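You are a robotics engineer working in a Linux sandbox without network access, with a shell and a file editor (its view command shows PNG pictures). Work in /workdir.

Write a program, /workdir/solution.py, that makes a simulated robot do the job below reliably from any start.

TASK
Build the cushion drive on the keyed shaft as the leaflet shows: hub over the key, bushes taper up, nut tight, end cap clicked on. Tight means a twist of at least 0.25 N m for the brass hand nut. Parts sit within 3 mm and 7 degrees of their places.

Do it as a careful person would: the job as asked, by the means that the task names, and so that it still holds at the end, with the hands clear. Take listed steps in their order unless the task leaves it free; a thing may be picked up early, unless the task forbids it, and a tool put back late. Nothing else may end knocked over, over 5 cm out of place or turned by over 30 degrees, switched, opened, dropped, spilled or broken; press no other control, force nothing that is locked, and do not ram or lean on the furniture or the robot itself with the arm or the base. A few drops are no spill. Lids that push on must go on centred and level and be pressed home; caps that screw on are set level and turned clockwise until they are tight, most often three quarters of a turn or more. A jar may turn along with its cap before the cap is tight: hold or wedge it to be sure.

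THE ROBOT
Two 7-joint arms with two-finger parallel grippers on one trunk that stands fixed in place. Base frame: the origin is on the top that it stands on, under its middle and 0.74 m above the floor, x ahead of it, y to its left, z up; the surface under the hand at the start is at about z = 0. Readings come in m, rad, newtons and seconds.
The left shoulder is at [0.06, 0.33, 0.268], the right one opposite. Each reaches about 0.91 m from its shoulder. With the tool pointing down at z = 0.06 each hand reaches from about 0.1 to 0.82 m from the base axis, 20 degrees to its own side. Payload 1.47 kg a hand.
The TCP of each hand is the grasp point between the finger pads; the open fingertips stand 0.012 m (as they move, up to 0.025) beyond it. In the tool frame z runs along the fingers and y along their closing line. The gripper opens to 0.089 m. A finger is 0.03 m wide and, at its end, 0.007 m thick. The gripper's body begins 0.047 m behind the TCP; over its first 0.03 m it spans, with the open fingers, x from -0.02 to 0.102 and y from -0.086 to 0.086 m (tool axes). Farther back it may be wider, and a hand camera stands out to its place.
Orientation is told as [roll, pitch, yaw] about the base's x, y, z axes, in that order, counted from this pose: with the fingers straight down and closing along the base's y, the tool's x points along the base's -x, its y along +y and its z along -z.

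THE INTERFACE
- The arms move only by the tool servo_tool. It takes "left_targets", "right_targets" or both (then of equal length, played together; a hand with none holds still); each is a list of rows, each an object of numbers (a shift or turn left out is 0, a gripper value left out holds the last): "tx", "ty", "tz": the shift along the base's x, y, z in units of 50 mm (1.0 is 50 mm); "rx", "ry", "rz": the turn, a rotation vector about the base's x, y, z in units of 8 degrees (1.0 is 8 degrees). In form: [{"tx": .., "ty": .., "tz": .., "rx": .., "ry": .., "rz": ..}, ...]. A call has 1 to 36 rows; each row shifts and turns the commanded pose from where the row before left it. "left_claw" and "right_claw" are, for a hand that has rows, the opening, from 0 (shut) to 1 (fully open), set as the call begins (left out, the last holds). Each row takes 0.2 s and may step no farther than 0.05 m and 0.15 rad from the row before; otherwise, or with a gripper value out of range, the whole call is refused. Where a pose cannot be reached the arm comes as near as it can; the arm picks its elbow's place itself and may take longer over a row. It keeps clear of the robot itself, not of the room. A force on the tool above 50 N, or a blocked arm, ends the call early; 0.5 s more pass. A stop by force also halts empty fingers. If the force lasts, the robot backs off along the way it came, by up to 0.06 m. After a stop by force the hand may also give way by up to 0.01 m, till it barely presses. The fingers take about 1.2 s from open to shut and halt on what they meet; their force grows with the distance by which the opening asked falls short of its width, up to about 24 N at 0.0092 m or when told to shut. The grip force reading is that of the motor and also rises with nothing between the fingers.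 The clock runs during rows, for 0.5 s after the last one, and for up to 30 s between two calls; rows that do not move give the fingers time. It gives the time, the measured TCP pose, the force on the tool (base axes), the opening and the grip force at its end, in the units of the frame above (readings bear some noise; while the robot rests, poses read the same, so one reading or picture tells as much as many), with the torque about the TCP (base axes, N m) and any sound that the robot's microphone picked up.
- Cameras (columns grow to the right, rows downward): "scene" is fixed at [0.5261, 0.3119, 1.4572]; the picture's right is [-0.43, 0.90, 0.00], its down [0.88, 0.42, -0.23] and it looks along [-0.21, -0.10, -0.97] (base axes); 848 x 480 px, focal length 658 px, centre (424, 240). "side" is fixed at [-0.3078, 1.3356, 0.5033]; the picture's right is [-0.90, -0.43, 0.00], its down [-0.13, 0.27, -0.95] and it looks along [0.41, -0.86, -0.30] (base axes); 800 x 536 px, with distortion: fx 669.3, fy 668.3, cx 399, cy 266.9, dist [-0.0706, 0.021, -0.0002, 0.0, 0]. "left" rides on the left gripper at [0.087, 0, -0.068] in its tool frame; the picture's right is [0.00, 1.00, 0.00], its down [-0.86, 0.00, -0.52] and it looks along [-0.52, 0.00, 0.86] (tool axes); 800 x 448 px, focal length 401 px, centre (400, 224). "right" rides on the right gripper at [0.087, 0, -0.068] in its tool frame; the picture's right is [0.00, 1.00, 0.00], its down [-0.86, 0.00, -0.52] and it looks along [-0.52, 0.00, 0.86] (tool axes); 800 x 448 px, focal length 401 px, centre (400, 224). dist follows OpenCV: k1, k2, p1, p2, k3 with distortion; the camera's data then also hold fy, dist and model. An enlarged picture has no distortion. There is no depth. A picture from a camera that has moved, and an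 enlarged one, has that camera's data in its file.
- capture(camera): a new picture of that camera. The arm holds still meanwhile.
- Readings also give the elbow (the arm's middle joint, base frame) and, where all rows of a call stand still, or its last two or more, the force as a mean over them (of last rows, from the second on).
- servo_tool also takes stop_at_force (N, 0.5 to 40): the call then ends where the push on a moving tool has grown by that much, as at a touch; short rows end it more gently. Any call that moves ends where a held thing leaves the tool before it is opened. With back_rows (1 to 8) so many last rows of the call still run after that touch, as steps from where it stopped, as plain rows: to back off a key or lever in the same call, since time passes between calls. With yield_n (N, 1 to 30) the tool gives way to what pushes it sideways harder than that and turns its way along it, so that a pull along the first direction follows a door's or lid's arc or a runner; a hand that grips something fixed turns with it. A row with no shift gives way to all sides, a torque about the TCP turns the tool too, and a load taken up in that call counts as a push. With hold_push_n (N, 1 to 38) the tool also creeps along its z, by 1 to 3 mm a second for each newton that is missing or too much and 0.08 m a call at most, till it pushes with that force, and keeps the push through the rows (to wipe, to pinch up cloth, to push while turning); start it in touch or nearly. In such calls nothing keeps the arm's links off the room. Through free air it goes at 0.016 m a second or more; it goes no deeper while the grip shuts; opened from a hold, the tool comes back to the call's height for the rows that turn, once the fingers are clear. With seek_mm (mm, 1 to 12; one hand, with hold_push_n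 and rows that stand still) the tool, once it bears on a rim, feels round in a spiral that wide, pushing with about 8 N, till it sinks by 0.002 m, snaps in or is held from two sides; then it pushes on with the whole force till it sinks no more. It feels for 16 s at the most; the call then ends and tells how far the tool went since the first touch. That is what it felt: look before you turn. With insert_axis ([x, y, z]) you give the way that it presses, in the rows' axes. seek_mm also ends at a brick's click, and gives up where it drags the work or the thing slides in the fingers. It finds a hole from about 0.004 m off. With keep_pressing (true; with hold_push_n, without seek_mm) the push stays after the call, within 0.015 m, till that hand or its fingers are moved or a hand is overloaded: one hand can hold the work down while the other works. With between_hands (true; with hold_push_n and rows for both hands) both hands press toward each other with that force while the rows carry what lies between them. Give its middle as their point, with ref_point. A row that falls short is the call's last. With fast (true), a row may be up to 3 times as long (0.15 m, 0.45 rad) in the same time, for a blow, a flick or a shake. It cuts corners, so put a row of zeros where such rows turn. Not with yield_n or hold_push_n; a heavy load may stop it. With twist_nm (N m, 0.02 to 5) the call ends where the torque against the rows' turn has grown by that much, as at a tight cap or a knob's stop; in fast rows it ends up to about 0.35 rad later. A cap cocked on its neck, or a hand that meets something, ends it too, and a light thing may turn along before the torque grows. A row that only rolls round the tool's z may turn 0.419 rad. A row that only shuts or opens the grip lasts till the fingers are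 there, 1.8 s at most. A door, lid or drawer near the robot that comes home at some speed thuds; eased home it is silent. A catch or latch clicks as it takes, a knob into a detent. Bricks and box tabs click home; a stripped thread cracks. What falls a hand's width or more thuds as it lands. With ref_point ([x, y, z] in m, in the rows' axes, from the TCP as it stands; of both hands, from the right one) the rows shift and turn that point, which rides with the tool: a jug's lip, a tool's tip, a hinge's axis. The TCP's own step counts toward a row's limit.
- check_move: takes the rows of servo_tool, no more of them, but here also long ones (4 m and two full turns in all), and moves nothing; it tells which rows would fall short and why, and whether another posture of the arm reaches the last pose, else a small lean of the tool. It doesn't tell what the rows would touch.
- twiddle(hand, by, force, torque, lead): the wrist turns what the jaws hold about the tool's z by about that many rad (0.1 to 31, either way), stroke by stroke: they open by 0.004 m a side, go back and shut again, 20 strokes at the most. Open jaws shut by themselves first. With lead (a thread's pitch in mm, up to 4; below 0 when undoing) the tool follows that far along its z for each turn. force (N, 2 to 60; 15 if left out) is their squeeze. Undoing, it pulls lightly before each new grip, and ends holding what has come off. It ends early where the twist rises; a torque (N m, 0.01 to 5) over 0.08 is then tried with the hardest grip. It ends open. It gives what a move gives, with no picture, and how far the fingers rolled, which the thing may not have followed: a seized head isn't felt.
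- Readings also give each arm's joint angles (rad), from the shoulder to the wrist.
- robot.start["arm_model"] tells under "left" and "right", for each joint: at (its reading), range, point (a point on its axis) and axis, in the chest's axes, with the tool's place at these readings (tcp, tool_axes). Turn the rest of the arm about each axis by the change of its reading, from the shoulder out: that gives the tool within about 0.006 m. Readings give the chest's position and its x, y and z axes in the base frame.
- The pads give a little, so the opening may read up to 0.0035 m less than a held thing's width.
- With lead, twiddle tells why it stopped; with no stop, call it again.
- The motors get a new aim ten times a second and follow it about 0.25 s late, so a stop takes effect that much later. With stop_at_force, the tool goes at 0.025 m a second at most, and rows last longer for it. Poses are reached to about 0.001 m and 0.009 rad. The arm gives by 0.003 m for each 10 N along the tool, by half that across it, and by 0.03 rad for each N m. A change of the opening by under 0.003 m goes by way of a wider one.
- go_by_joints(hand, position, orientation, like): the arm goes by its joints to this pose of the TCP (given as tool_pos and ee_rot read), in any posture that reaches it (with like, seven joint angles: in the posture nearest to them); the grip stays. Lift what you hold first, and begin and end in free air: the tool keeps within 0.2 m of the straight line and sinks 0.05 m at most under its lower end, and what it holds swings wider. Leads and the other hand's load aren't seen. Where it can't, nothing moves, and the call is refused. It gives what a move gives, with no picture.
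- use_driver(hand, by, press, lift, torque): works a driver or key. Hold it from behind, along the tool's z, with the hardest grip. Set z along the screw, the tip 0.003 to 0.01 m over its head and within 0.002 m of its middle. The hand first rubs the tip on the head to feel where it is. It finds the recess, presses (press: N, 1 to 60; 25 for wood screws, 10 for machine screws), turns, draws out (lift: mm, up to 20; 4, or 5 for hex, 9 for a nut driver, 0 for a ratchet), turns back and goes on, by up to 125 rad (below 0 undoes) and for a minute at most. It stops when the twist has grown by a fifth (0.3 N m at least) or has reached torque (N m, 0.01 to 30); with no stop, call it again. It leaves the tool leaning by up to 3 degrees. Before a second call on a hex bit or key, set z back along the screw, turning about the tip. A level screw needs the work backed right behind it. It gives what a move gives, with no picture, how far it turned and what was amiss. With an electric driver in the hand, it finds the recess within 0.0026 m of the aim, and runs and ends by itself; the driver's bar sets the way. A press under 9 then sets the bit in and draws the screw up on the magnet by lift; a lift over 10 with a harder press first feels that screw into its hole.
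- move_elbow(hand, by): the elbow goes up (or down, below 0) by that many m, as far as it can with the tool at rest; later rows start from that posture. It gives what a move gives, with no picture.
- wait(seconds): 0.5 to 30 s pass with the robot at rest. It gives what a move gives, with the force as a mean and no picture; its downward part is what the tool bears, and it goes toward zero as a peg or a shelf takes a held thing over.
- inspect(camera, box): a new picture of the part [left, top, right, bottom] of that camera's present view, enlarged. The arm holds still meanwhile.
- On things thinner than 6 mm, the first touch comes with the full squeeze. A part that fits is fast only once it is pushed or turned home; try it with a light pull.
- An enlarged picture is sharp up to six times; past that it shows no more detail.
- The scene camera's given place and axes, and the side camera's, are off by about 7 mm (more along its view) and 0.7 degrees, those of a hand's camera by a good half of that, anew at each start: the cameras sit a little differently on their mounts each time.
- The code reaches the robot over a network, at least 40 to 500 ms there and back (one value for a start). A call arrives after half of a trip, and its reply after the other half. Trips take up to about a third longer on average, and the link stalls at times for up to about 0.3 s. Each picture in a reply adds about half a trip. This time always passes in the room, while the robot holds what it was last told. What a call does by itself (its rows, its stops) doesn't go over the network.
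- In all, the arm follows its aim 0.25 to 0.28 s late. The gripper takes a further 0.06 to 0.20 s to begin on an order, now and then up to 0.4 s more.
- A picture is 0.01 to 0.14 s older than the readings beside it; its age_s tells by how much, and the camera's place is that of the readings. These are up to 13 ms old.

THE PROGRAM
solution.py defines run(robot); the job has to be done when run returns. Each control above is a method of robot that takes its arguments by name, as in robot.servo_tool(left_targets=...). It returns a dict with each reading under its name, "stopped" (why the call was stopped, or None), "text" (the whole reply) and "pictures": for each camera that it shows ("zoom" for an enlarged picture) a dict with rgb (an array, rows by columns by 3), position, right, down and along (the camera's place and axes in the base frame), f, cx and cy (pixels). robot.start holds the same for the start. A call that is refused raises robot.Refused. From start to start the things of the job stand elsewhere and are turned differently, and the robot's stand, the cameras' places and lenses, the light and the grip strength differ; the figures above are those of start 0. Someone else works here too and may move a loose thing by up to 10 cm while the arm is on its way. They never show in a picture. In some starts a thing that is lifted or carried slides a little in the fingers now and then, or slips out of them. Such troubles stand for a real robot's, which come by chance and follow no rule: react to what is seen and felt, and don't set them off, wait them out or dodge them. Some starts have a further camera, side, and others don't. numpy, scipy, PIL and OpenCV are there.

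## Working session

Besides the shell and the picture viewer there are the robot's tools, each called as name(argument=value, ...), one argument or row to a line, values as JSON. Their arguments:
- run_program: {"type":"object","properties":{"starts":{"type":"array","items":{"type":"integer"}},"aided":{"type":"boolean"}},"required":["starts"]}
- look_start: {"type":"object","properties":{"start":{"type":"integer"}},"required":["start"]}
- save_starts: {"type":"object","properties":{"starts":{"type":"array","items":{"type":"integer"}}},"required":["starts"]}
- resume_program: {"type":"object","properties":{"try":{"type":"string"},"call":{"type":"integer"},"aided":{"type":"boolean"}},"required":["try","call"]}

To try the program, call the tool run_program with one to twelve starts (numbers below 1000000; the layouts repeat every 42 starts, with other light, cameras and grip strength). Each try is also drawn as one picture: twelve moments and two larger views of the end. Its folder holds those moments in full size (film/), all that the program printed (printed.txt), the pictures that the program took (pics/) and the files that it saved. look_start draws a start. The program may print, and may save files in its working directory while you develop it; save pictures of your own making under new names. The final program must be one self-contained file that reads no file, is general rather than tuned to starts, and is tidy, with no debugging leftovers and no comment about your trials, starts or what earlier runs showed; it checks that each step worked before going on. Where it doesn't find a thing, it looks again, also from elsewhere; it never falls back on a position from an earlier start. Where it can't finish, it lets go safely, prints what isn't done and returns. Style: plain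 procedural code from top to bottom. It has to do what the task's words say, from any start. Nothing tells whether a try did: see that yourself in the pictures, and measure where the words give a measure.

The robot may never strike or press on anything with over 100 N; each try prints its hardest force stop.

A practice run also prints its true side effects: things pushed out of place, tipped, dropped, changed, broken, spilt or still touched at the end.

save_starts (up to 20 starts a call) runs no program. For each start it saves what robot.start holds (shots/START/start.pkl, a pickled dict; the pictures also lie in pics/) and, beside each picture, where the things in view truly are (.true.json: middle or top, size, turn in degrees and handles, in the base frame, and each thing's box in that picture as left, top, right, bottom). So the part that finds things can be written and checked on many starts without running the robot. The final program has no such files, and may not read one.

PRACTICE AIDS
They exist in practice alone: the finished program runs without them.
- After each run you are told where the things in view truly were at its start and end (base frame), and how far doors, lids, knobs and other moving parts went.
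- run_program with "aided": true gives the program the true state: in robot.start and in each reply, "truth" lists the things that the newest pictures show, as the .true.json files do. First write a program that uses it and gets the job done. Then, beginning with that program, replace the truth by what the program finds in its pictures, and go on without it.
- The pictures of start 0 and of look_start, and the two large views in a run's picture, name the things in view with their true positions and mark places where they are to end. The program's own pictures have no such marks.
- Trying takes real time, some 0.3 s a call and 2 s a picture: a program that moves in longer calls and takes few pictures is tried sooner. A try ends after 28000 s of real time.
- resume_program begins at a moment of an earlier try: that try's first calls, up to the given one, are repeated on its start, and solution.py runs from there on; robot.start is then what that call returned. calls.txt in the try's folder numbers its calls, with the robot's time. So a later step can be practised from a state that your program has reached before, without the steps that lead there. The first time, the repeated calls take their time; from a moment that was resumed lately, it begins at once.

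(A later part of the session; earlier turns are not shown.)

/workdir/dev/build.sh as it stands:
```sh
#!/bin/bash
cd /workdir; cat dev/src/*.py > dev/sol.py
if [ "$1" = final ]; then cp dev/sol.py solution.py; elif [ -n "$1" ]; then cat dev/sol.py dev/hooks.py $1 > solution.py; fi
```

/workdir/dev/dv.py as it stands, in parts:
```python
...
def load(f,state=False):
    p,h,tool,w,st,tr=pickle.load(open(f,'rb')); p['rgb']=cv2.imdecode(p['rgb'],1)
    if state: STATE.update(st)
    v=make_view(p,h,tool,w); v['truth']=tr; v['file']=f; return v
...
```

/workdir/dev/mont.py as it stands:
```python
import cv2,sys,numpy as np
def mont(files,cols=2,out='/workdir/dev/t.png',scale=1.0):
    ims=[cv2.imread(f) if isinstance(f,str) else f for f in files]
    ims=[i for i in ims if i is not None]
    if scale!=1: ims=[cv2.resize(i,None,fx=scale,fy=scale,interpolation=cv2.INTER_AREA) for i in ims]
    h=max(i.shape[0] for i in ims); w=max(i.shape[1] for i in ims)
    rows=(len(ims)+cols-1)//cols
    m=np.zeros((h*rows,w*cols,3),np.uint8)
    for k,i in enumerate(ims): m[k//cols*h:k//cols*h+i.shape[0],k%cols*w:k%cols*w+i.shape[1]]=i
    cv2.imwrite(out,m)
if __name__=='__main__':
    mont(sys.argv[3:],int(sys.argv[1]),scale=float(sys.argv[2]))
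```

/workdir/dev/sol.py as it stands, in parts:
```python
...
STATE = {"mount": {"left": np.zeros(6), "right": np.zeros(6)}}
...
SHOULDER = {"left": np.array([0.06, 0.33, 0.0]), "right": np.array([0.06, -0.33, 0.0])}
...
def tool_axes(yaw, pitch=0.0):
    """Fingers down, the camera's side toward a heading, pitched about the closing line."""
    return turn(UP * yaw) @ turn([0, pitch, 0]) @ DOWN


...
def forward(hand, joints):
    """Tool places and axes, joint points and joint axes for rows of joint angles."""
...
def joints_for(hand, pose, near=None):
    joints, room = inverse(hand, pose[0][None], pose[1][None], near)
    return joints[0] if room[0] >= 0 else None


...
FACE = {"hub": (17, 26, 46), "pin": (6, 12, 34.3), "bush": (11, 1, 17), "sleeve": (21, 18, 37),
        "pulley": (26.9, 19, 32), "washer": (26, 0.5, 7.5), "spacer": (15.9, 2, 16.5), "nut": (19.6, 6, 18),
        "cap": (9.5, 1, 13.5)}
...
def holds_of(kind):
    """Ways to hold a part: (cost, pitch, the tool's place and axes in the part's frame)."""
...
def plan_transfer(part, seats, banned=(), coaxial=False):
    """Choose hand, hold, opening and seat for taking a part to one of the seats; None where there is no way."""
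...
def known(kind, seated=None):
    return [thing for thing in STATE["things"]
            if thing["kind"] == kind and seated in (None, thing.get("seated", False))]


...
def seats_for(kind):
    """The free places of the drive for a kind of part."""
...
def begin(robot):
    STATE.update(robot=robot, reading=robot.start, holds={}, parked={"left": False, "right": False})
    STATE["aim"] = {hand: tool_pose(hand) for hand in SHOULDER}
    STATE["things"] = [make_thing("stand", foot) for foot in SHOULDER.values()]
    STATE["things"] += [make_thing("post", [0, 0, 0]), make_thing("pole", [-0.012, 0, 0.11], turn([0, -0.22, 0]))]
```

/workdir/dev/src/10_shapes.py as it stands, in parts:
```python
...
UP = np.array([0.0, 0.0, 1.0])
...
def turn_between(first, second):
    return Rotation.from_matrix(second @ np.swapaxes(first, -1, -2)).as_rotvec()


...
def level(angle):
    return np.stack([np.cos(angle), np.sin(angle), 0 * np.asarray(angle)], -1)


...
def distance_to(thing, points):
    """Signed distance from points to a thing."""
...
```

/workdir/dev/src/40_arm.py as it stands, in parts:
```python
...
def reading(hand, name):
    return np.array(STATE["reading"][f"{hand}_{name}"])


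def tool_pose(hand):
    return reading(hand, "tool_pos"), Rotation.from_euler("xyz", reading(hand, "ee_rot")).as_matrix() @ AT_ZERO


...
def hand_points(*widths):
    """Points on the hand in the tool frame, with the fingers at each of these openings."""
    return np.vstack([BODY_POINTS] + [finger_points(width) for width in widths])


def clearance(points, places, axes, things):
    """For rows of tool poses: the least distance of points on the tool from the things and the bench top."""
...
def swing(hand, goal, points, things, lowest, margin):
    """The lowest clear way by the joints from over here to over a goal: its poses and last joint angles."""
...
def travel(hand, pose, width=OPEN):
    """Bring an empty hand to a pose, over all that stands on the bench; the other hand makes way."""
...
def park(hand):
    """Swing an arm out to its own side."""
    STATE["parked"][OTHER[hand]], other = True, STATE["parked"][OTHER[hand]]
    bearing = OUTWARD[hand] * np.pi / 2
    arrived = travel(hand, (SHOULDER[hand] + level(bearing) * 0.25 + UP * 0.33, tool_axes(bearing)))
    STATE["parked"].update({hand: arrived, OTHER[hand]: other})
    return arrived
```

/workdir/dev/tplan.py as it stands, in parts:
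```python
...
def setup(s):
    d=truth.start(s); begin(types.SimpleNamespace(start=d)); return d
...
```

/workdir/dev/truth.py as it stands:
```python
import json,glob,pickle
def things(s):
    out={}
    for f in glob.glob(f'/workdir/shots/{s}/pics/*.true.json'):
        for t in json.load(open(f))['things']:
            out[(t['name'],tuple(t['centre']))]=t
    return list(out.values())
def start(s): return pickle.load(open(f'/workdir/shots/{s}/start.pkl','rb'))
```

View /workdir/start0/pics/000_scene.png

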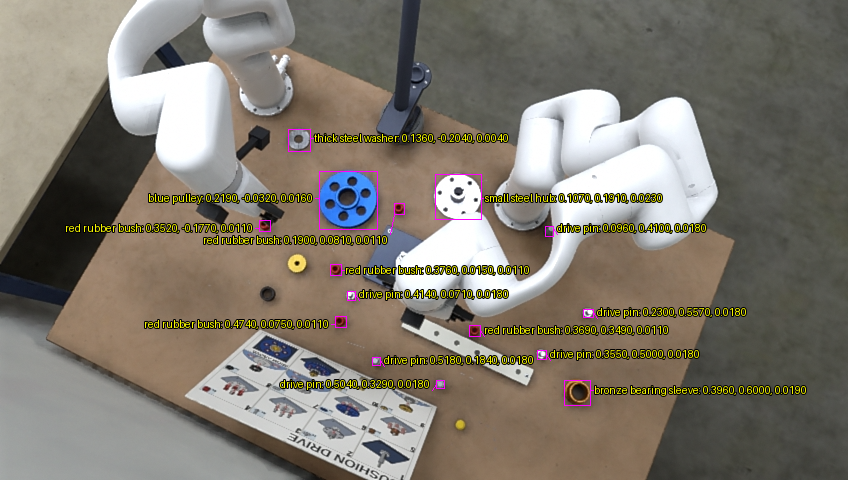

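View /workdir/runs/010_start2/film.png

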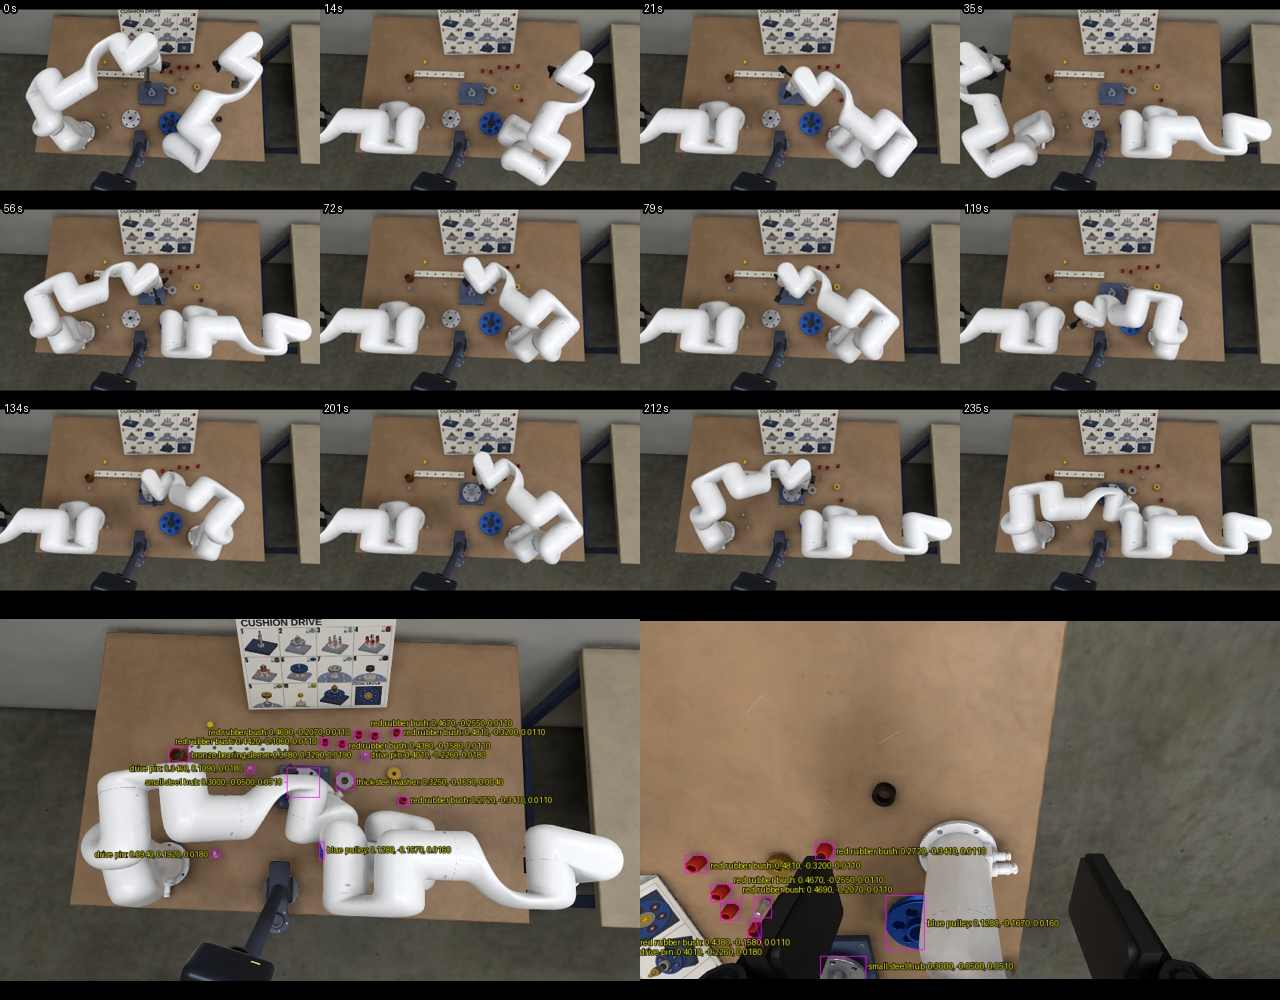

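```bash
cd /workdir; head -45 runs/010_start0/log.txt | cut -c1-200; ls runs/010_start0 | head -60; ls runs/010_start0/film; cat dev/tplan.py dev/tplan2.py
```

```text
[1 4] gbj left [0.06 0.58 0.33] ok err [-0.2  0.3 -0.1] [-2. -2. -0.] F [-0.1  0.  -0.1] w 0.0892 dq 0.01
[2 8] gbj right [ 0.003 -0.651  0.298] ok err [-0.8  0.7 -0.6] [-2. -5. -4.] F [0.3 0.1 0.3] w 0.0886 dq 0.05
[3 8] look right
[4 11] gbj right [ 0.313 -0.692  0.306] ok err [-0.8 -0.7  0.3] [-3.  0.  3.] F [-1.2  0.2 -0.4] w 0.0886 dq 0.01
[5 11] look right
[6 13] gbj right [ 0.314 -0.477  0.302] ok err [ 0.2 -0.1  0.7] [-1. -2. -2.] F [-0.6 -0.1  0.5] w 0.0886 dq 0.00
[7 13] look right
[8 15] gbj right [ 0.502 -0.491  0.322] ok err [ 0.1  0.  -0. ] [-0. -1. -1.] F [ 0.3 -0.6 -0.1] w 0.0886 dq 0.00
[9 15] look right
[10 17] gbj right [ 0.502 -0.169  0.322] ok err [-0.1 -0.  -0.4] [-5.  2. -1.] F [ 0.8  0.2 -0.1] w 0.0886 dq 0.01
[11 17] look right
[12 19] gbj right [ 0.27  -0.08   0.298] ok err [-0.1 -0.4  0.1] [-1. -6. -2.] F [-0.4  0.4 -0.5] w 0.0886 dq 0.02
[13 19] look right
[14 21] gbj right [ 0.082 -0.078  0.312] ok err [-0.3 -0.4  0.2] [ 2. -0.  3.] F [ 0.2  0.3 -0.3] w 0.0886 dq 0.04
[15 21] look right
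[16 26] gbj right [ 0.06 -0.58  0.33] ok err [-0.4 -1.  -0.3] [-2.  0. -2.] F [ 0.1 -0.5  0. ] w 0.0886 dq 0.01
[17 27] gbj left [0.003 0.651 0.298] ok err [-0.3  0.  -0.3] [-3. -5. -1.] F [-0.8 -0.2  0.4] w 0.0892 dq 0.05
[18 27] look left
[19 29] gbj left [0.313 0.692 0.306] ok err [ 0.6 -0.4  0.4] [-1.  3.  4.] F [ 0.2 -0.1  0.5] w 0.0892 dq 0.01
[20 29] look left
[21 31] gbj left [0.314 0.477 0.302] ok err [ 0.1 -0.1 -0.2] [ 4. -3.  4.] F [-0.2 -0.7 -0.1] w 0.0892 dq 0.01
[22 31] look left
[23 32] gbj left [0.502 0.491 0.322] ok err [ 0.3 -0.2 -0.9] [-5.  2. -1.] F [ 0.1 -0.3  0.5] w 0.0892 dq 0.01
[24 32] look left
[25 35] gbj left [0.502 0.169 0.322] ok err [ 0.4  1.  -0.2] [-4.  2. -1.] F [ 0.5 -0.5  0. ] w 0.0892 dq 0.01
[26 35] look left
[27 38] gbj left [0.27  0.08  0.298] ok err [ 0.8 -0.4 -0.2] [-3. -2. -2.] F [ 0.5 -0.1 -1.1] w 0.0892 dq 0.02
[28 38] look left
[29 40] gbj left [0.082 0.078 0.312] ok err [0.3 0.3 0.7] [-5. -3. -2.] F [-0.7 -0.4 -0.5] w 0.0892 dq 0.04
[30 40] look left
[31 50] gbj left [0.287 0.14  0.21 ] ok err [0.8 0.3 0.3] [1. 4. 2.] F [0.1 0.4 0.3] w 0.0892 dq 0.00
[32 50] look left
[33 54] gbj left [0.259 0.181 0.213] ok err [-0.   0.1  0.2] [ 2. -1.  1.] F [ 0.3  0.1 -1. ] w 0.0892 dq 0.01
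[34 54] look left
[35 56] gbj left [0.306 0.166 0.21 ] ok err [ 1.4 -0.4  0.3] [-1.  2. -1.] F [-0.7 -0.8  0.5] w 0.0892 dq 0.04
[36 56] look left
[37 61] gbj left [0.06 0.58 0.33] ok err [ 0.4 -0.3  0.5] [-2.  0. -0.] F [ 0.5 -0.4  0.5] w 0.0892 dq 0.01
[38 65] gbj right [0.312 0.142 0.21 ] ok err [ 0.1 -0.4 -0.4] [-2.  2.  3.] F [ 0.1 -0.5 -0.7] w 0.0886 dq 0.01
[39 65] look right
[40 68] gbj right [0.277 0.107 0.213] ok err [-0.1 -0.7  0.2] [ 4.  2. -0.] F [-0.6 -0.4 -0.5] w 0.0886 dq 0.09
[41 68] look right
[42 71] gbj right [0.283 0.156 0.21 ] ok err [ 0.5 -0.4 -0.1] [ 1.  2. -0.] F [ 0.4  0.4 -0.5] w 0.0886 dq 0.06
[43 71] look right
[43 71] <study_bench 105.5s> {'left': array([ 0.0005,  0.0002, -0.0027,  0.0012,  0.0011,  0.0012]), 'right': array([ 0.0009, -0.0016, -0.0037, -0.003 , -0.0021,  0.0063])}
   shaft [299.2 150.3  -0. ] tilt 0.0 hd 122 yaw -180.0 m 2.02
calls.txt
film
film.png
log.txt
pics
printed.txt
s0043.pkl
s0050.pkl
solution.py
v0003.pkl
v0005.pkl
v0007.pkl
v0009.pkl
v0011.pkl
v0013.pkl
v0015.pkl
v0018.pkl
v0020.pkl
v0022.pkl
v0024.pkl
v0026.pkl
v0028.pkl
v0030.pkl
v0032.pkl
v0034.pkl
v0036.pkl
v0039.pkl
v0041.pkl
v0043.pkl
00_0s.png
01_13s.png
02_19s.png
03_31s.png
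04_38s.png
05_57s.png
06_65s.png
07_100s.png
08_111s.png
09_129s.png
10_139s.png
11_150s.png
from dv import *
import truth,types
def setup(s):
    d=truth.start(s); begin(types.SimpleNamespace(start=d)); return d
if __name__=='__main__':
    d=setup(0); print([k for k in d if k!='pictures'])
    for h in SHOULDER:
        for b,di,he,pi in SURVEY:
            b=OUTWARD[h]*np.radians(b); ax=tool_axes(b,np.radians(pi)); pose=(SHOULDER[h]+level(b)*di+UP*he-ax@CAMERA,ax)
            t0=time.time(); way,j=swing(h,tool_pose(h),pose,hand_points(OPEN),STATE['things'],SAFE_HEIGHT,.03); print(h,j,way and len(way),time.time()-t0)
    print(len(hand_points(.02)),len(BODY_POINTS))
    for k in FACE:
        t0=time.time(); H=holds_of(k); print(k,len(H),time.time()-t0)
from dv import *
from tplan import setup
for s in map(int,sys.argv[1:]):
    setup(s); STATE['things'],STATE['mount']=pickle.load(open(f'/tmp/things{s}.pkl','rb'))
    for kind in ORDER:
        if not known(kind,False): continue
        part=known(kind,False)[0]; t0=time.time()
        r=plan_transfer(part,seats_for(kind),[],kind=='nut')
        print(s,show(part),'%.1fs'%(time.time()-t0),r and f"{r['hand']} cost {r['cost']:.2f} open {r['opening']:.3f} lean {np.degrees(np.arccos(-r['pick'][1][2,2].clip(-1,1))):.0f}/{np.degrees(np.arccos(-r['put'][1][2,2].clip(-1,1))):.0f} tipz {1000*(r['pick'][0][2]-tip_reach(grip_width(kind))):.1f}")
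        part.update(r['seat'] if r else seats_for(kind)[0],seated=True)
```

```bash
cd /workdir; grep -rh -i -A6 "check" runs/00[4-7]_start0/printed.txt | cut -c1-400 | head -50; cd dev; python3 - <<'E'
from dv import *
from tplan import setup
import cProfile,pstats
setup(19); STATE.update(pickle.load(open('../runs/010_start19/s0056.pkl','rb')))
print(STATE['robot'].start['arm_model']['left'])
for k in FACE:
    t0=time.time(); H=holds_of(k); print(k,len(H),round(time.time()-t0,2))
p=known('pin',False)[-1]
pr=cProfile.Profile(); pr.enable(); r=plan_transfer(p,seats_for('pin')); pr.disable()
pstats.Stats(pr).sort_stats('cumtime').print_stats(12)
for d in (.25,.35,.45,.5,.55):
    b=np.pi/2; j=joints_for('left',(SHOULDER['left']+level(b)*d+UP*.33,tool_axes(b))); print(d,j,forward('left',j[None])[2][0].round(3).tolist())
E
```

```text
{'at': [1.65038, -0.61121, -0.89029, 1.87326, -0.46461, 1.67168, -2.33228], 'range': [[-3.05433, 3.05433], [-2.02458, 2.05949], [-3.05433, 3.05433], [-0.05236, 3.15905], [-3.05433, 3.05433], [-1.65806, 3.10669], [-3.05433, 3.05433]], 'point': [[0.06, 0.33, 0.0], [0.06, 0.33, 0.0], [0.0734, 0.4976, 0.24], [0.1119, 0.4674, 0.2589], [0.3675, 0.2499, 0.3624], [0.3675, 0.2499, 0.3624], [0.4199, 0.1949, 0.2653]], 'axis': [[0.0, 0.0, -1.0], [0.9968, -0.0796, 0.0], [-0.0457, -0.572, -0.819], [0.6778, 0.5845, -0.446], [-0.6869, 0.7198, -0.1007], [0.7235, 0.6904, -0.0002], [0.0002, 0.0001, 1.0]], 'slides': [False, False, False, False, False, False, False], 'tcp': [0.4199, 0.1949, 0.1156], 'tool_axes': [[-1.0, -0.0006, 0.0002], [-0.0006, 1.0, -0.0001], [-0.0002, -0.0001, -1.0]]}
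hub 2216 0.8
pin 1317 0.44
bush 4110 0.39
sleeve 2169 0.41
pulley 178 0.67
washer 3664 0.35
spacer 3864 0.37
nut 3570 0.34
cap 3676 0.36
         2924446 function calls in 10.604 seconds

   Ordered by: cumulative time
   List reduced from 166 to 12 due to restriction <12>

   ncalls  tottime  percall  cumtime  percall filename:lineno(function)
        1    0.017    0.017   10.604   10.604 /workdir/dev/sol.py:902(plan_transfer)
      660    0.054    0.000    6.117    0.009 /workdir/dev/sol.py:876(rate_poses)
     1020    0.361    0.000    6.050    0.006 /workdir/dev/sol.py:734(clearance)
    29802    3.095    0.000    5.484    0.000 /workdir/dev/sol.py:113(distance_to)
      340    0.027    0.000    4.441    0.013 /workdir/dev/sol.py:889(rate_reach)
      680    0.365    0.001    4.408    0.006 /workdir/dev/sol.py:687(inverse)
     8166    0.448    0.000    1.798    0.000 /workdir/dev/sol.py:108(box_distance)
     7626    0.777    0.000    1.660    0.000 /workdir/dev/sol.py:674(forward)
   126876    1.511    0.000    1.511    0.000 {method 'reduce' of 'numpy.ufunc' objects}
     6946    0.382    0.000    1.399    0.000 /workdir/dev/sol.py:62(turn_between)
    22150    0.019    0.000    0.941    0.000 {method 'max' of 'numpy.ndarray' objects}


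0.25 [-1.5713 -0.7893 -0.0001  2.3962 -0.0001  1.5347 -0.0006] [[0.06, 0.33, 0.268], [0.06, 0.33, 0.268], [0.06, 0.122, 0.474], [0.06, 0.159, 0.512], [0.06, 0.504, 0.577], [0.06, 0.504, 0.577], [0.06, 0.58, 0.48]]
0.35 [-1.5712 -0.4373 -0.0001  2.1706 -0.      1.4082 -0.0005] [[0.06, 0.33, 0.268], [0.06, 0.33, 0.268], [0.06, 0.206, 0.533], [0.06, 0.253, 0.556], [0.06, 0.604, 0.577], [0.06, 0.604, 0.577], [0.06, 0.68, 0.48]]
0.45 [-1.5712 -0.0998 -0.      1.8591  0.      1.3822 -0.0004] [[0.06, 0.33, 0.268], [0.06, 0.33, 0.268], [0.06, 0.301, 0.56], [0.06, 0.353, 0.565], [0.06, 0.704, 0.577], [0.06, 0.704, 0.577], [0.06, 0.78, 0.48]]
0.5 [-1.5711  0.0719 -0.      1.6638  0.      1.4058 -0.0004] [[0.06, 0.33, 0.268], [0.06, 0.33, 0.268], [0.06, 0.351, 0.56], [0.06, 0.403, 0.556], [0.06, 0.754, 0.577], [0.06, 0.754, 0.577], [0.06, 0.83, 0.48]]
0.55 [-1.5711  0.2556 -0.0001  1.4279  0.0001  1.4578 -0.0004] [[0.06, 0.33, 0.268], [0.06, 0.33, 0.268], [0.06, 0.404, 0.552], [0.06, 0.455, 0.538], [0.06, 0.804, 0.577], [0.06, 0.804, 0.577], [0.06, 0.88, 0.48]]
```

```bash
cd /workdir; ls shots/1/pics; python3 dev/mont.py 6 0.36 $(for s in 0 1 2 3 4 5 6 7 8 9 10 11 12 13 14 15 16 17 18 19 20 21 22 23 24 25 26 27 28 29; do ls shots/$s/pics/*scene.png; done)
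```

```text
000_left.json
000_left.png
000_left.true.json
000_right.json
000_right.png
000_right.true.json
000_scene.json
000_scene.png
000_scene.true.json
000_side.json
000_side.png
000_side.true.json
```

View /workdir/dev/t.png

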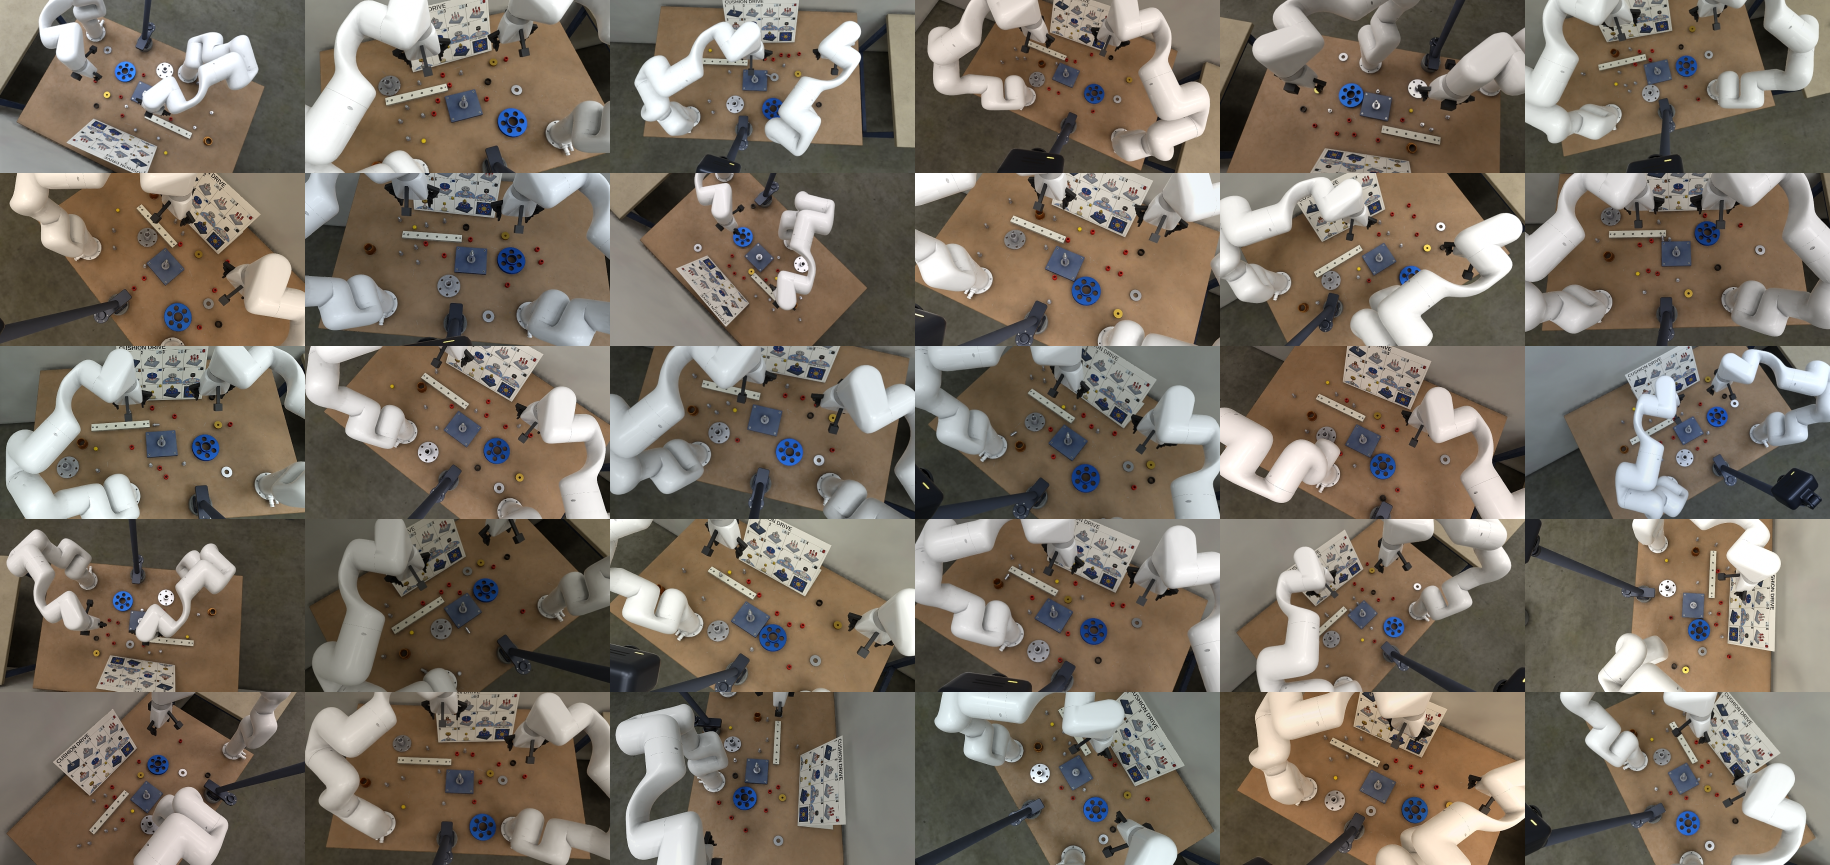

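```bash
cd /workdir/dev; python3 - <<'E'
import re
s=open('src/40_arm.py').read()
s=s.replace("level(bearing) * 0.25 + UP * 0.33","level(bearing) * 0.44 + UP * 0.42")
open('src/40_arm.py','w').write(s)
E
cat > p_probe.py <<'E'


def rows_for(start, poses):
    rows = []
    for goal in poses:
        row = np.r_[(goal[0] - start[0]) / 0.05, np.degrees(turn_between(start[1], goal[1])) / 8]
        rows.append(dict(zip(("tx", "ty", "tz", "rx", "ry", "rz"), row.tolist()))); start = goal
    return rows

def run(robot):
    begin(robot)
    park("right")
    hand = "left"
    rng = np.random.default_rng(int(abs(robot.start["left_tool_pos"][0]) * 1e4))
    travel(hand, (np.array([0.3, 0.15, 0.25]), tool_axes(-0.6)), 0.03)
    out = []
    while len(out) < 450:
        p = np.array([rng.uniform(-0.02, 0.3), rng.uniform(-0.4, 0.55), rng.uniform(0.02, 0.05)])
        R = tool_axes(rng.uniform(-np.pi, np.pi), np.radians(rng.choice([0, rng.uniform(-60, 60)], p=[.3, .7])))
        j = joints_for(hand, (p, R))
        if j is None: continue
        gap = clearance(hand_points(0.03), p[None], R[None], STATE["things"])[0]
        if gap < 0.002: continue
        way, _ = swing(hand, (p, R), hand_points(0.03), STATE["things"], 0.21, 0.02)
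        if way is None: continue
        way = way[::1 + len(way) // 8] + [way[-1], (p, R)]
        try:
            r = robot.check_move(left_targets=rows_for(tool_pose(hand), way))
        except robot.Refused as e:
            r = {"text": "REFUSED " + str(e)}
        out.append((p, R, j, len(way), r))
    _pk.dump(out, open("probe.pkl", "wb"))
    print(reading("right", "joint angles"))
    for o in out[:5]: print(o[4])
E
./build.sh /workdir/dev/p_probe.py
```

```text
(no output)
```

run_program(
  starts=[0,2],
)

```text
start 0: the program ran to its end; ended at 96 s after 453 calls; force stops 0; side effects: none; picture: runs/011_start0/film.png
truly, at the start (base frame, m): small steel hub middle [0.107, 0.191, 0.023], turned -137.0 degrees; drive pin middle [0.414, 0.071, 0.018], turned 148.0 degrees; red rubber bush middle [0.369, 0.349, 0.011], turned 19.0 degrees; drive pin middle [0.504, 0.329, 0.018], turned -37.0 degrees; red rubber bush middle [0.376, 0.015, 0.011], turned 22.0 degrees; drive pin middle [0.355, 0.5, 0.018], turned 110.0 degrees; red rubber bush middle [0.474, 0.075, 0.011], turned 148.0 degrees; drive pin middle [0.096, 0.41, 0.018], turned -54.0 degrees; red rubber bush middle [0.19, 0.081, 0.011], turned 65.0 degrees; drive pin middle [0.23, 0.557, 0.018], turned -100.0 degrees; red rubber bush middle [0.292, 0.304, 0.011], turned 107.0 degrees; drive pin middle [0.518, 0.184, 0.018], turned -168.0 degrees; red rubber bush middle [0.352, -0.177, 0.011], turned -124.0 degrees; bronze bearing sleeve middle [0.396, 0.6, 0.019], turned 110.0 degrees; blue pulley middle [0.219, -0.032, 0.016], turned 13.0 degrees; thick steel washer middle [0.136, -0.204, 0.004], turned 18.0 degrees
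truly, at the end (base frame, m): small steel hub middle [0.107, 0.191, 0.023], turned -137.0 degrees; drive pin middle [0.414, 0.071, 0.018], turned 148.0 degrees; red rubber bush middle [0.369, 0.349, 0.011], turned 19.0 degrees; drive pin middle [0.504, 0.329, 0.018], turned -37.0 degrees; red rubber bush middle [0.376, 0.015, 0.011], turned 22.0 degrees; drive pin middle [0.355, 0.5, 0.018], turned 110.0 degrees; red rubber bush middle [0.474, 0.075, 0.011], turned 148.0 degrees; drive pin middle [0.096, 0.41, 0.018], turned -54.0 degrees; drive pin middle [0.23, 0.557, 0.018], turned -100.0 degrees; red rubber bush middle [0.292, 0.304, 0.011], turned 107.0 degrees; drive pin middle [0.518, 0.184, 0.018], turned -168.0 degrees; red rubber bush middle [0.352, -0.177, 0.011], turned -124.0 degrees; bronze bearing sleeve middle [0.396, 0.6, 0.019], turned 110.0 degrees; blue pulley middle [0.219, -0.032, 0.016], turned 13.0 degrees; thick steel washer middle [0.136, -0.204, 0.004], turned 18.0 degrees; black spacer middle [0.488, -0.097, 0.008], turned 22.0 degrees
[-1.531 -0.08  -0.037  1.578 -0.005  1.648  0.003]
{'stopped': None, 'text': 'every row is in reach', 'every row is in reach': '', 'pictures': {}}
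{'stopped': None, 'text': 'every row is in reach', 'every row is in reach': '', 'pictures': {}}
{'stopped': None, 'text': 'every row is in reach', 'every row is in reach': '', 'pictures': {}}
{'stopped': None, 'text': 'every row is in reach', 'every row is in reach': '', 'pictures': {}}
{'stopped': None, 'text': 'every row is in reach', 'every row is in reach': '', 'pictures': {}}

start 2: the program ran to its end; ended at 154 s after 453 calls; force stops 0; side effects: none; picture: runs/011_start2/film.png
truly, at the start (base frame, m): small steel hub middle [0.147, 0.064, 0.023], turned -154.0 degrees; drive pin middle [0.094, 0.192, 0.018], turned 43.0 degrees; red rubber bush middle [0.442, -0.106, 0.011], turned 67.0 degrees; drive pin middle [0.16, 0.219, 0.018], turned 164.0 degrees; red rubber bush middle [0.438, -0.158, 0.011], turned -20.0 degrees; drive pin middle [0.314, 0.315, 0.018], turned -107.0 degrees; red rubber bush middle [0.469, -0.207, 0.011], turned 87.0 degrees; drive pin middle [0.346, 0.109, 0.018], turned 18.0 degrees; red rubber bush middle [0.467, -0.255, 0.011], turned -60.0 degrees; drive pin middle [0.332, -0.13, 0.019], turned -26.0 degrees; red rubber bush middle [0.481, -0.32, 0.011], turned -14.0 degrees; drive pin middle [0.401, -0.226, 0.018], turned -177.0 degrees; red rubber bush middle [0.272, -0.341, 0.011], turned -86.0 degrees; bronze bearing sleeve middle [0.378, 0.329, 0.019], turned -176.0 degrees; blue pulley middle [0.128, -0.167, 0.016], turned -69.0 degrees; thick steel washer middle [0.325, -0.169, 0.004], turned -151.0 degrees
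truly, at the end (base frame, m): small steel hub middle [0.147, 0.064, 0.023], turned -154.0 degrees; drive pin middle [0.094, 0.192, 0.018], turned 43.0 degrees; red rubber bush middle [0.442, -0.106, 0.011], turned 67.0 degrees; drive pin middle [0.16, 0.219, 0.018], turned 164.0 degrees; red rubber bush middle [0.438, -0.158, 0.011], turned -20.0 degrees; drive pin middle [0.314, 0.315, 0.018], turned -107.0 degrees; red rubber bush middle [0.469, -0.207, 0.011], turned 87.0 degrees; drive pin middle [0.346, 0.109, 0.018], turned 18.0 degrees; red rubber bush middle [0.467, -0.255, 0.011], turned -60.0 degrees; drive pin middle [0.332, -0.13, 0.019], turned -26.0 degrees; red rubber bush middle [0.481, -0.32, 0.011], turned -14.0 degrees; drive pin middle [0.401, -0.226, 0.018], turned -177.0 degrees; red rubber bush middle [0.272, -0.341, 0.011], turned -86.0 degrees; bronze bearing sleeve middle [0.378, 0.329, 0.019], turned -176.0 degrees; blue pulley middle [0.128, -0.167, 0.016], turned -69.0 degrees; thick steel washer middle [0.325, -0.169, 0.004], turned -151.0 degrees
[-1.515 -0.079 -0.051  1.573 -0.005  1.649  0.009]
{'stopped': None, 'text': 'every row is in reach', 'every row is in reach': '', 'pictures': {}}
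{'stopped': None, 'text': 'every row is in reach', 'every row is in reach': '', 'pictures': {}}
{'stopped': None, 'text': 'every row is in reach', 'every row is in reach': '', 'pictures': {}}
{'stopped': None, 'text': 'every row is in reach', 'every row is in reach': '', 'pictures': {}}
{'stopped': None, 'text': 'every row is in reach', 'every row is in reach': '', 'pictures': {}}
```

```bash
cd /workdir/dev; cat > tprobe.py <<'E'
from dv import *
from tplan import setup
import collections,re
setup(0)
P=[o for s in (0,2) for o in pickle.load(open(f'../runs/011_start{s}/probe.pkl','rb'))]
C=collections.Counter(re.sub(r'[\d.]+','#',o[4]['text'])[:230] for o in P)
for k,v in C.most_common(12): print(v,k)
E
python3 tprobe.py
```

```text
810 every row is in reach
14 left hand would fall short: row #, #, # (row #: the arm would meet the other arm; short by # m and # rad; another posture of the arm reaches the last pose)
12 left hand would fall short: row #, # (row #: the arm would meet the other arm; short by # m and # rad; another posture of the arm reaches the last pose)
9 left hand would fall short: row #, #, # (row #: the arm would meet the other arm; short by # m and # rad; no clear posture reaches the last pose from here; it does with the tool turned by [-#, #, #] rad about the base axes)
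7 left hand would fall short: row #, #, # (row #: the arm would meet the other arm; short by # m and # rad; no clear posture reaches the last pose from here; it does with the tool turned by [-#, -#, #] rad about the base axes)
7 left hand would fall short: row # (row #: the arm would meet the other arm; short by # m and # rad; another posture of the arm reaches the last pose)
5 left hand would fall short: row #, # (row #: the arm would meet the other arm; short by # m and # rad; no clear posture reaches the last pose from here; it does with the tool turned by [-#, -#, #] rad about the base axes)
5 left hand would fall short: row # (row #: the arm would meet the robot's body; short by # m and # rad; another posture of the arm reaches the last pose)
4 left hand would fall short: row # (row #: the arm would meet the robot's body; short by # m and # rad; no clear posture reaches the last pose from here)
3 left hand would fall short: row # (row #: joint # at its end (# is at the shoulder); short by # m and # rad; another posture of the arm reaches the last pose)
3 left hand would fall short: row #, # (row #: the arm would meet the other arm; short by # m and # rad; no clear posture reaches the last pose from here; it does with the tool turned by [-#, #, #] rad about the base axes)
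2 left hand would fall short: row #, #, # (row #: the arm would meet the other arm; short by # m and # rad; no clear posture reaches the last pose from here)
```

```bash
cd /workdir/dev; cat >> tprobe.py <<'E'
rows=[]
post,pole=STATE['things'][2:4]
for p,R,j,n,r in P:
    t=r['text']; cls='ok' if 'every row' in t else 'arm' if 'other arm' in t else 'body' if 'body' in t else 'joint' if 'joint' in t else 'else'
    pts=forward('left',j[None])[2][0]
    fore=np.linspace(pts[3],pts[4],12); wr=np.linspace(pts[6]+R[:,2]*-0.097,p-R[:,2]*.05,8); hp=hand_points(.03)@R.T+p
    f=lambda q,foot:np.linalg.norm((q-foot)[:,:2],axis=1).min()
    po=lambda q:np.linalg.norm(((q-pole['p'])@pole['R'])[:,:2],axis=1).min()
    rows.append((cls,f(fore,SHOULDER['right']),f(wr,SHOULDER['right']),f(hp,SHOULDER['right']),po(fore),po(wr),distance_to(post,hp).min(),distance_to(pole,hp).min(),f(wr,SHOULDER['left']),f(hp,SHOULDER['left']),p,np.degrees(np.arccos(-R[2,2])),j,t,n))
print('--- non-ok, not near other stand')
for r in rows:
    if r[0]!='ok' and min(r[1:3])>.17: print(r[0],np.array(r[1:10]).round(3),r[10].round(2),round(r[11]),r[12].round(1),r[14],r[13][27:100])
ok=np.array([r[1:10] for r in rows if r[0]=='ok']); print('ok mins',np.sort(ok,0)[:8].round(3))
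E
python3 tprobe.py | tail -n +13 | cut -c1-260
```

```text
--- non-ok, not near other stand
arm [0.252 0.179 0.071 0.087 0.16  0.06  0.06  0.491 0.431] [ 0.01 -0.16  0.05] 1 [ 1.7  0.3 -0.   2.2 -0.   0.6  0.2] 10  row 10 (row 10: the arm would meet the other arm; short by 0.151 m and 0
arm [0.286 0.189 0.11  0.266 0.35  0.06  0.06  0.615 0.553] [ 0.21 -0.27  0.03] 38 [ 1.1  0.8  0.   1.5  0.8  1.1 -2.2] 9  row 7, 8, 9 (row 7: the arm would meet the other arm; short by 0.016 m a
body [0.525 0.465 0.392 0.258 0.222 0.06  0.06  0.132 0.081] [0.15 0.26 0.03] 33 [ 1.1 -0.3  0.   3.1 -0.3  0.9 -0.2] 8  row 8 (row 8: the arm would meet the robot's body; short by 0.042 m and 
body [0.475 0.419 0.337 0.183 0.128 0.06  0.028 0.121 0.062] [0.11 0.25 0.04] 42 [ 1.5 -0.2  0.   3.  -0.3  1.1  3. ] 10  row 9, 10 (row 9: the arm would meet the robot's body; short by 0.007 m 
body [0.623 0.741 0.677 0.359 0.407 0.06  0.06  0.108 0.057] [0.01 0.41 0.04] 33 [-2.7 -0.5 -0.   3.1  0.3  1.  -2.9] 10  row 10 (row 10: the arm would meet the robot's body; short by 0.282 m an
body [0.312 0.243 0.181 0.05  0.1   0.007 0.017 0.437 0.37 ] [-0.02 -0.1   0.03] 0 [ 1.8  0.3 -0.   2.4 -0.   0.5 -0.6] 10  row 10 (row 10: the arm would meet the robot's body; short by 0.126 m an
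body [0.641 0.682 0.62  0.337 0.382 0.06  0.06  0.111 0.061] [0.15 0.32 0.03] 39 [-0.5 -0.3 -0.   3.1  0.3  1.   0.2] 9  row 8, 9 (row 8: the arm would meet the robot's body; short by 0.007 m a
arm [0.246 0.189 0.089 0.198 0.248 0.06  0.06  0.52  0.457] [ 0.17 -0.18  0.03] 0 [ 1.4  0.5 -0.   2.  -0.   0.6 -0.5] 8  row 7, 8 (row 7: the arm would meet the other arm; short by 0.014 m and 
arm [0.229 0.173 0.105 0.196 0.259 0.06  0.06  0.536 0.478] [ 0.17 -0.2   0.04] 0 [ 1.4  0.5 -0.   2.  -0.   0.7 -0. ] 8  row 7, 8 (row 7: the arm would meet the other arm; short by 0.017 m and 
joint [0.549 0.498 0.433 0.282 0.215 0.06  0.06  0.169 0.121] [0.26 0.21 0.03] 42 [ 0.9 -0.3  0.1  3.1 -1.6  0.7 -0.5] 8  row 8 (row 8: joint 4 at its end (1 is at the shoulder); short by 0.077 
arm [0.245 0.172 0.064 0.095 0.165 0.06  0.06  0.495 0.434] [ 0.02 -0.16  0.04] 0 [ 1.7  0.4 -0.   2.1 -0.   0.6  0.3] 9  row 8, 9 (row 8: the arm would meet the other arm; short by 0.01 m and 0
body [0.423 0.337 0.28  0.222 0.117 0.002 0.06  0.31  0.26 ] [ 0.09 -0.01  0.04] 41 [ 1.2  0.  -0.   2.7  1.3  0.8  0.6] 8  row 8 (row 8: the arm would meet the robot's body; short by 0.014 m and 
body [0.636 0.731 0.668 0.303 0.432 0.06  0.06  0.137 0.068] [0.16 0.39 0.04] 23 [-0.3 -0.6  0.   3.2 -0.2  0.9  2.8] 10  row 10 (row 10: the arm would meet the robot's body; short by 0.077 m an
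joint [0.597 0.735 0.654 0.294 0.457 0.06  0.06  0.153 0.097] [0.19 0.55 0.05] 40 [-0.9 -0.4  0.1  3.1 -1.8  0.5  2.5] 9  row 9 (row 9: joint 4 at its end (1 is at the shoulder); short by 0.107 
body [0.673 0.685 0.619 0.385 0.391 0.06  0.06  0.12  0.067] [0.21 0.31 0.04] 58 [-1.1 -0.1 -0.   3.2  1.   1.1 -3. ] 9  row 9 (row 9: the arm would meet the robot's body; short by 0.166 m and 
arm [0.231 0.191 0.096 0.233 0.419 0.06  0.06  0.692 0.629] [ 0.23 -0.34  0.03] 20 [ 1.2  1.1  0.   1.   0.4  1.1 -1.8] 10  row 8, 9, 10 (row 8: the arm would meet the other arm; short by 0.023 m 
arm [0.31  0.194 0.126 0.273 0.372 0.06  0.06  0.637 0.574] [ 0.21 -0.29  0.04] 46 [ 1.1  1.   0.   1.3  0.8  1.3 -2.2] 9  row 9 (row 9: the arm would meet the other arm; short by 0.166 m and 0.0
body [0.652 0.63  0.565 0.386 0.347 0.06  0.06  0.144 0.075] [0.16 0.28 0.05] 49 [ 0.2 -0.  -0.   2.8  0.1  1.2  0.1] 9  row 9 (row 9: the arm would meet the robot's body; short by 0.058 m and 
body [0.664 0.747 0.698 0.38  0.46  0.06  0.06  0.141 0.077] [0.12 0.45 0.04] 47 [-0.3 -0.1  0.   3.  -0.5  1.   2.9] 9  row 9 (row 9: the arm would meet the robot's body; short by 0.027 m and 
body [0.284 0.204 0.145 0.051 0.11  0.029 0.041 0.456 0.4  ] [ 0.03 -0.14  0.03] 25 [ 1.8  0.4  0.   2.2 -0.8  0.6 -1. ] 9  row 7, 8, 9 (row 7: the arm would meet the robot's body; short by 0.015 
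arm [0.183 0.182 0.125 0.212 0.412 0.06  0.06  0.689 0.627] [ 0.24 -0.33  0.03] 4 [1.3 1.  0.  1.  0.1 1.1 1.1] 9  row 8, 9 (row 8: the arm would meet the other arm; short by 0.023 m and 
body [0.504 0.406 0.34  0.239 0.149 0.026 0.06  0.144 0.063] [0.12 0.03 0.05] 49 [ 1.5 -0.2 -0.3  3.   2.4  0.5  0.2] 8  row 8 (row 8: the arm would meet the robot's body; short by 0.196 m and 
joint [0.651 0.653 0.576 0.356 0.393 0.06  0.06  0.165 0.113] [0.29 0.46 0.04] 45 [-0.3 -0.2  0.1  3.1 -1.8  0.6  2.7] 8  row 8 (row 8: joint 4 at its end (1 is at the shoulder); short by 0.11 m
body [0.527 0.447 0.391 0.248 0.17  0.06  0.06  0.175 0.12 ] [0.11 0.09 0.04] 32 [ 1.3 -0.4 -0.1  3.1  1.5  0.4  0.9] 10  row 10 (row 10: the arm would meet the robot's body; short by 0.072 m an
arm [0.26  0.171 0.096 0.191 0.273 0.06  0.06  0.495 0.419] [ 0.18 -0.22  0.04] 18 [ 1.3  0.5  0.   2.1  0.4  0.3 -0.7] 8  row 7, 8 (row 7: the arm would meet the other arm; short by 0.026 m and 
arm [0.175 0.171 0.093 0.21  0.401 0.06  0.06  0.659 0.596] [ 0.28 -0.28  0.04] 16 [ 1.3  1.  -0.   1.1 -0.3  1.2  2.1] 9  row 9 (row 9: the arm would meet the other arm; short by 0.107 m and 0.0
body [0.69  0.775 0.711 0.399 0.445 0.06  0.06  0.121 0.064] [-0.    0.41  0.03] 49 [-1.4 -0.1  0.   3.  -0.4  1.1  3. ] 9  row 9 (row 9: the arm would meet the robot's body; short by 0.141 m and 
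arm [0.196 0.177 0.114 0.213 0.371 0.06  0.06  0.603 0.524] [ 0.24 -0.36  0.03] 27 [1.3 0.8 0.  1.6 0.4 0.3 2.5] 8  row 7, 8 (row 7: the arm would meet the other arm; short by 0.041 m and 
body [0.647 0.631 0.566 0.365 0.34  0.06  0.06  0.122 0.059] [0.14 0.29 0.04] 39 [ 0.2 -0.3 -0.   3.   0.1  1.1  0.1] 9  row 7, 8, 9 (row 7: the arm would meet the robot's body; short by 0.01 m
body [0.655 0.665 0.614 0.353 0.391 0.06  0.06  0.126 0.069] [0.16 0.36 0.05] 34 [ 0.1 -0.4  0.   3.1 -0.2  1.1 -0.2] 9  row 9 (row 9: the arm would meet the robot's body; short by 0.138 m and 
ok mins [[0.192 0.126 0.065 0.021 0.087 0.002 0.001 0.133 0.079]
 [0.199 0.128 0.068 0.032 0.087 0.002 0.004 0.144 0.08 ]
 [0.199 0.136 0.073 0.047 0.087 0.003 0.013 0.145 0.083]
 [0.202 0.138 0.075 0.063 0.095 0.003 0.018 0.146 0.084]
 [0.203 0.139 0.075 0.066 0.097 0.003 0.019 0.147 0.084]
 [0.206 0.14  0.076 0.08  0.101 0.003 0.02  0.147 0.084]
 [0.207 0.143 0.078 0.082 0.101 0.003 0.021 0.148 0.086]
 [0.208 0.143 0.078 0.084 0.106 0.003 0.023 0.149 0.093]]/workdir/dev/tprobe.py:16: RuntimeWarning: invalid value encountered in arccos
  rows.append((cls,f(fore,SHOULDER['right']),f(wr,SHOULDER['right']),f(hp,SHOULDER['right']),po(fore),po(wr),distance_to(post,hp).min(),distance_to(pole,hp).min(),f(wr,SHOULDER['left']),f(hp,SHOULDER['left']),p,np.degrees(np.arccos(-R[2,2])),j,t,n))
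```

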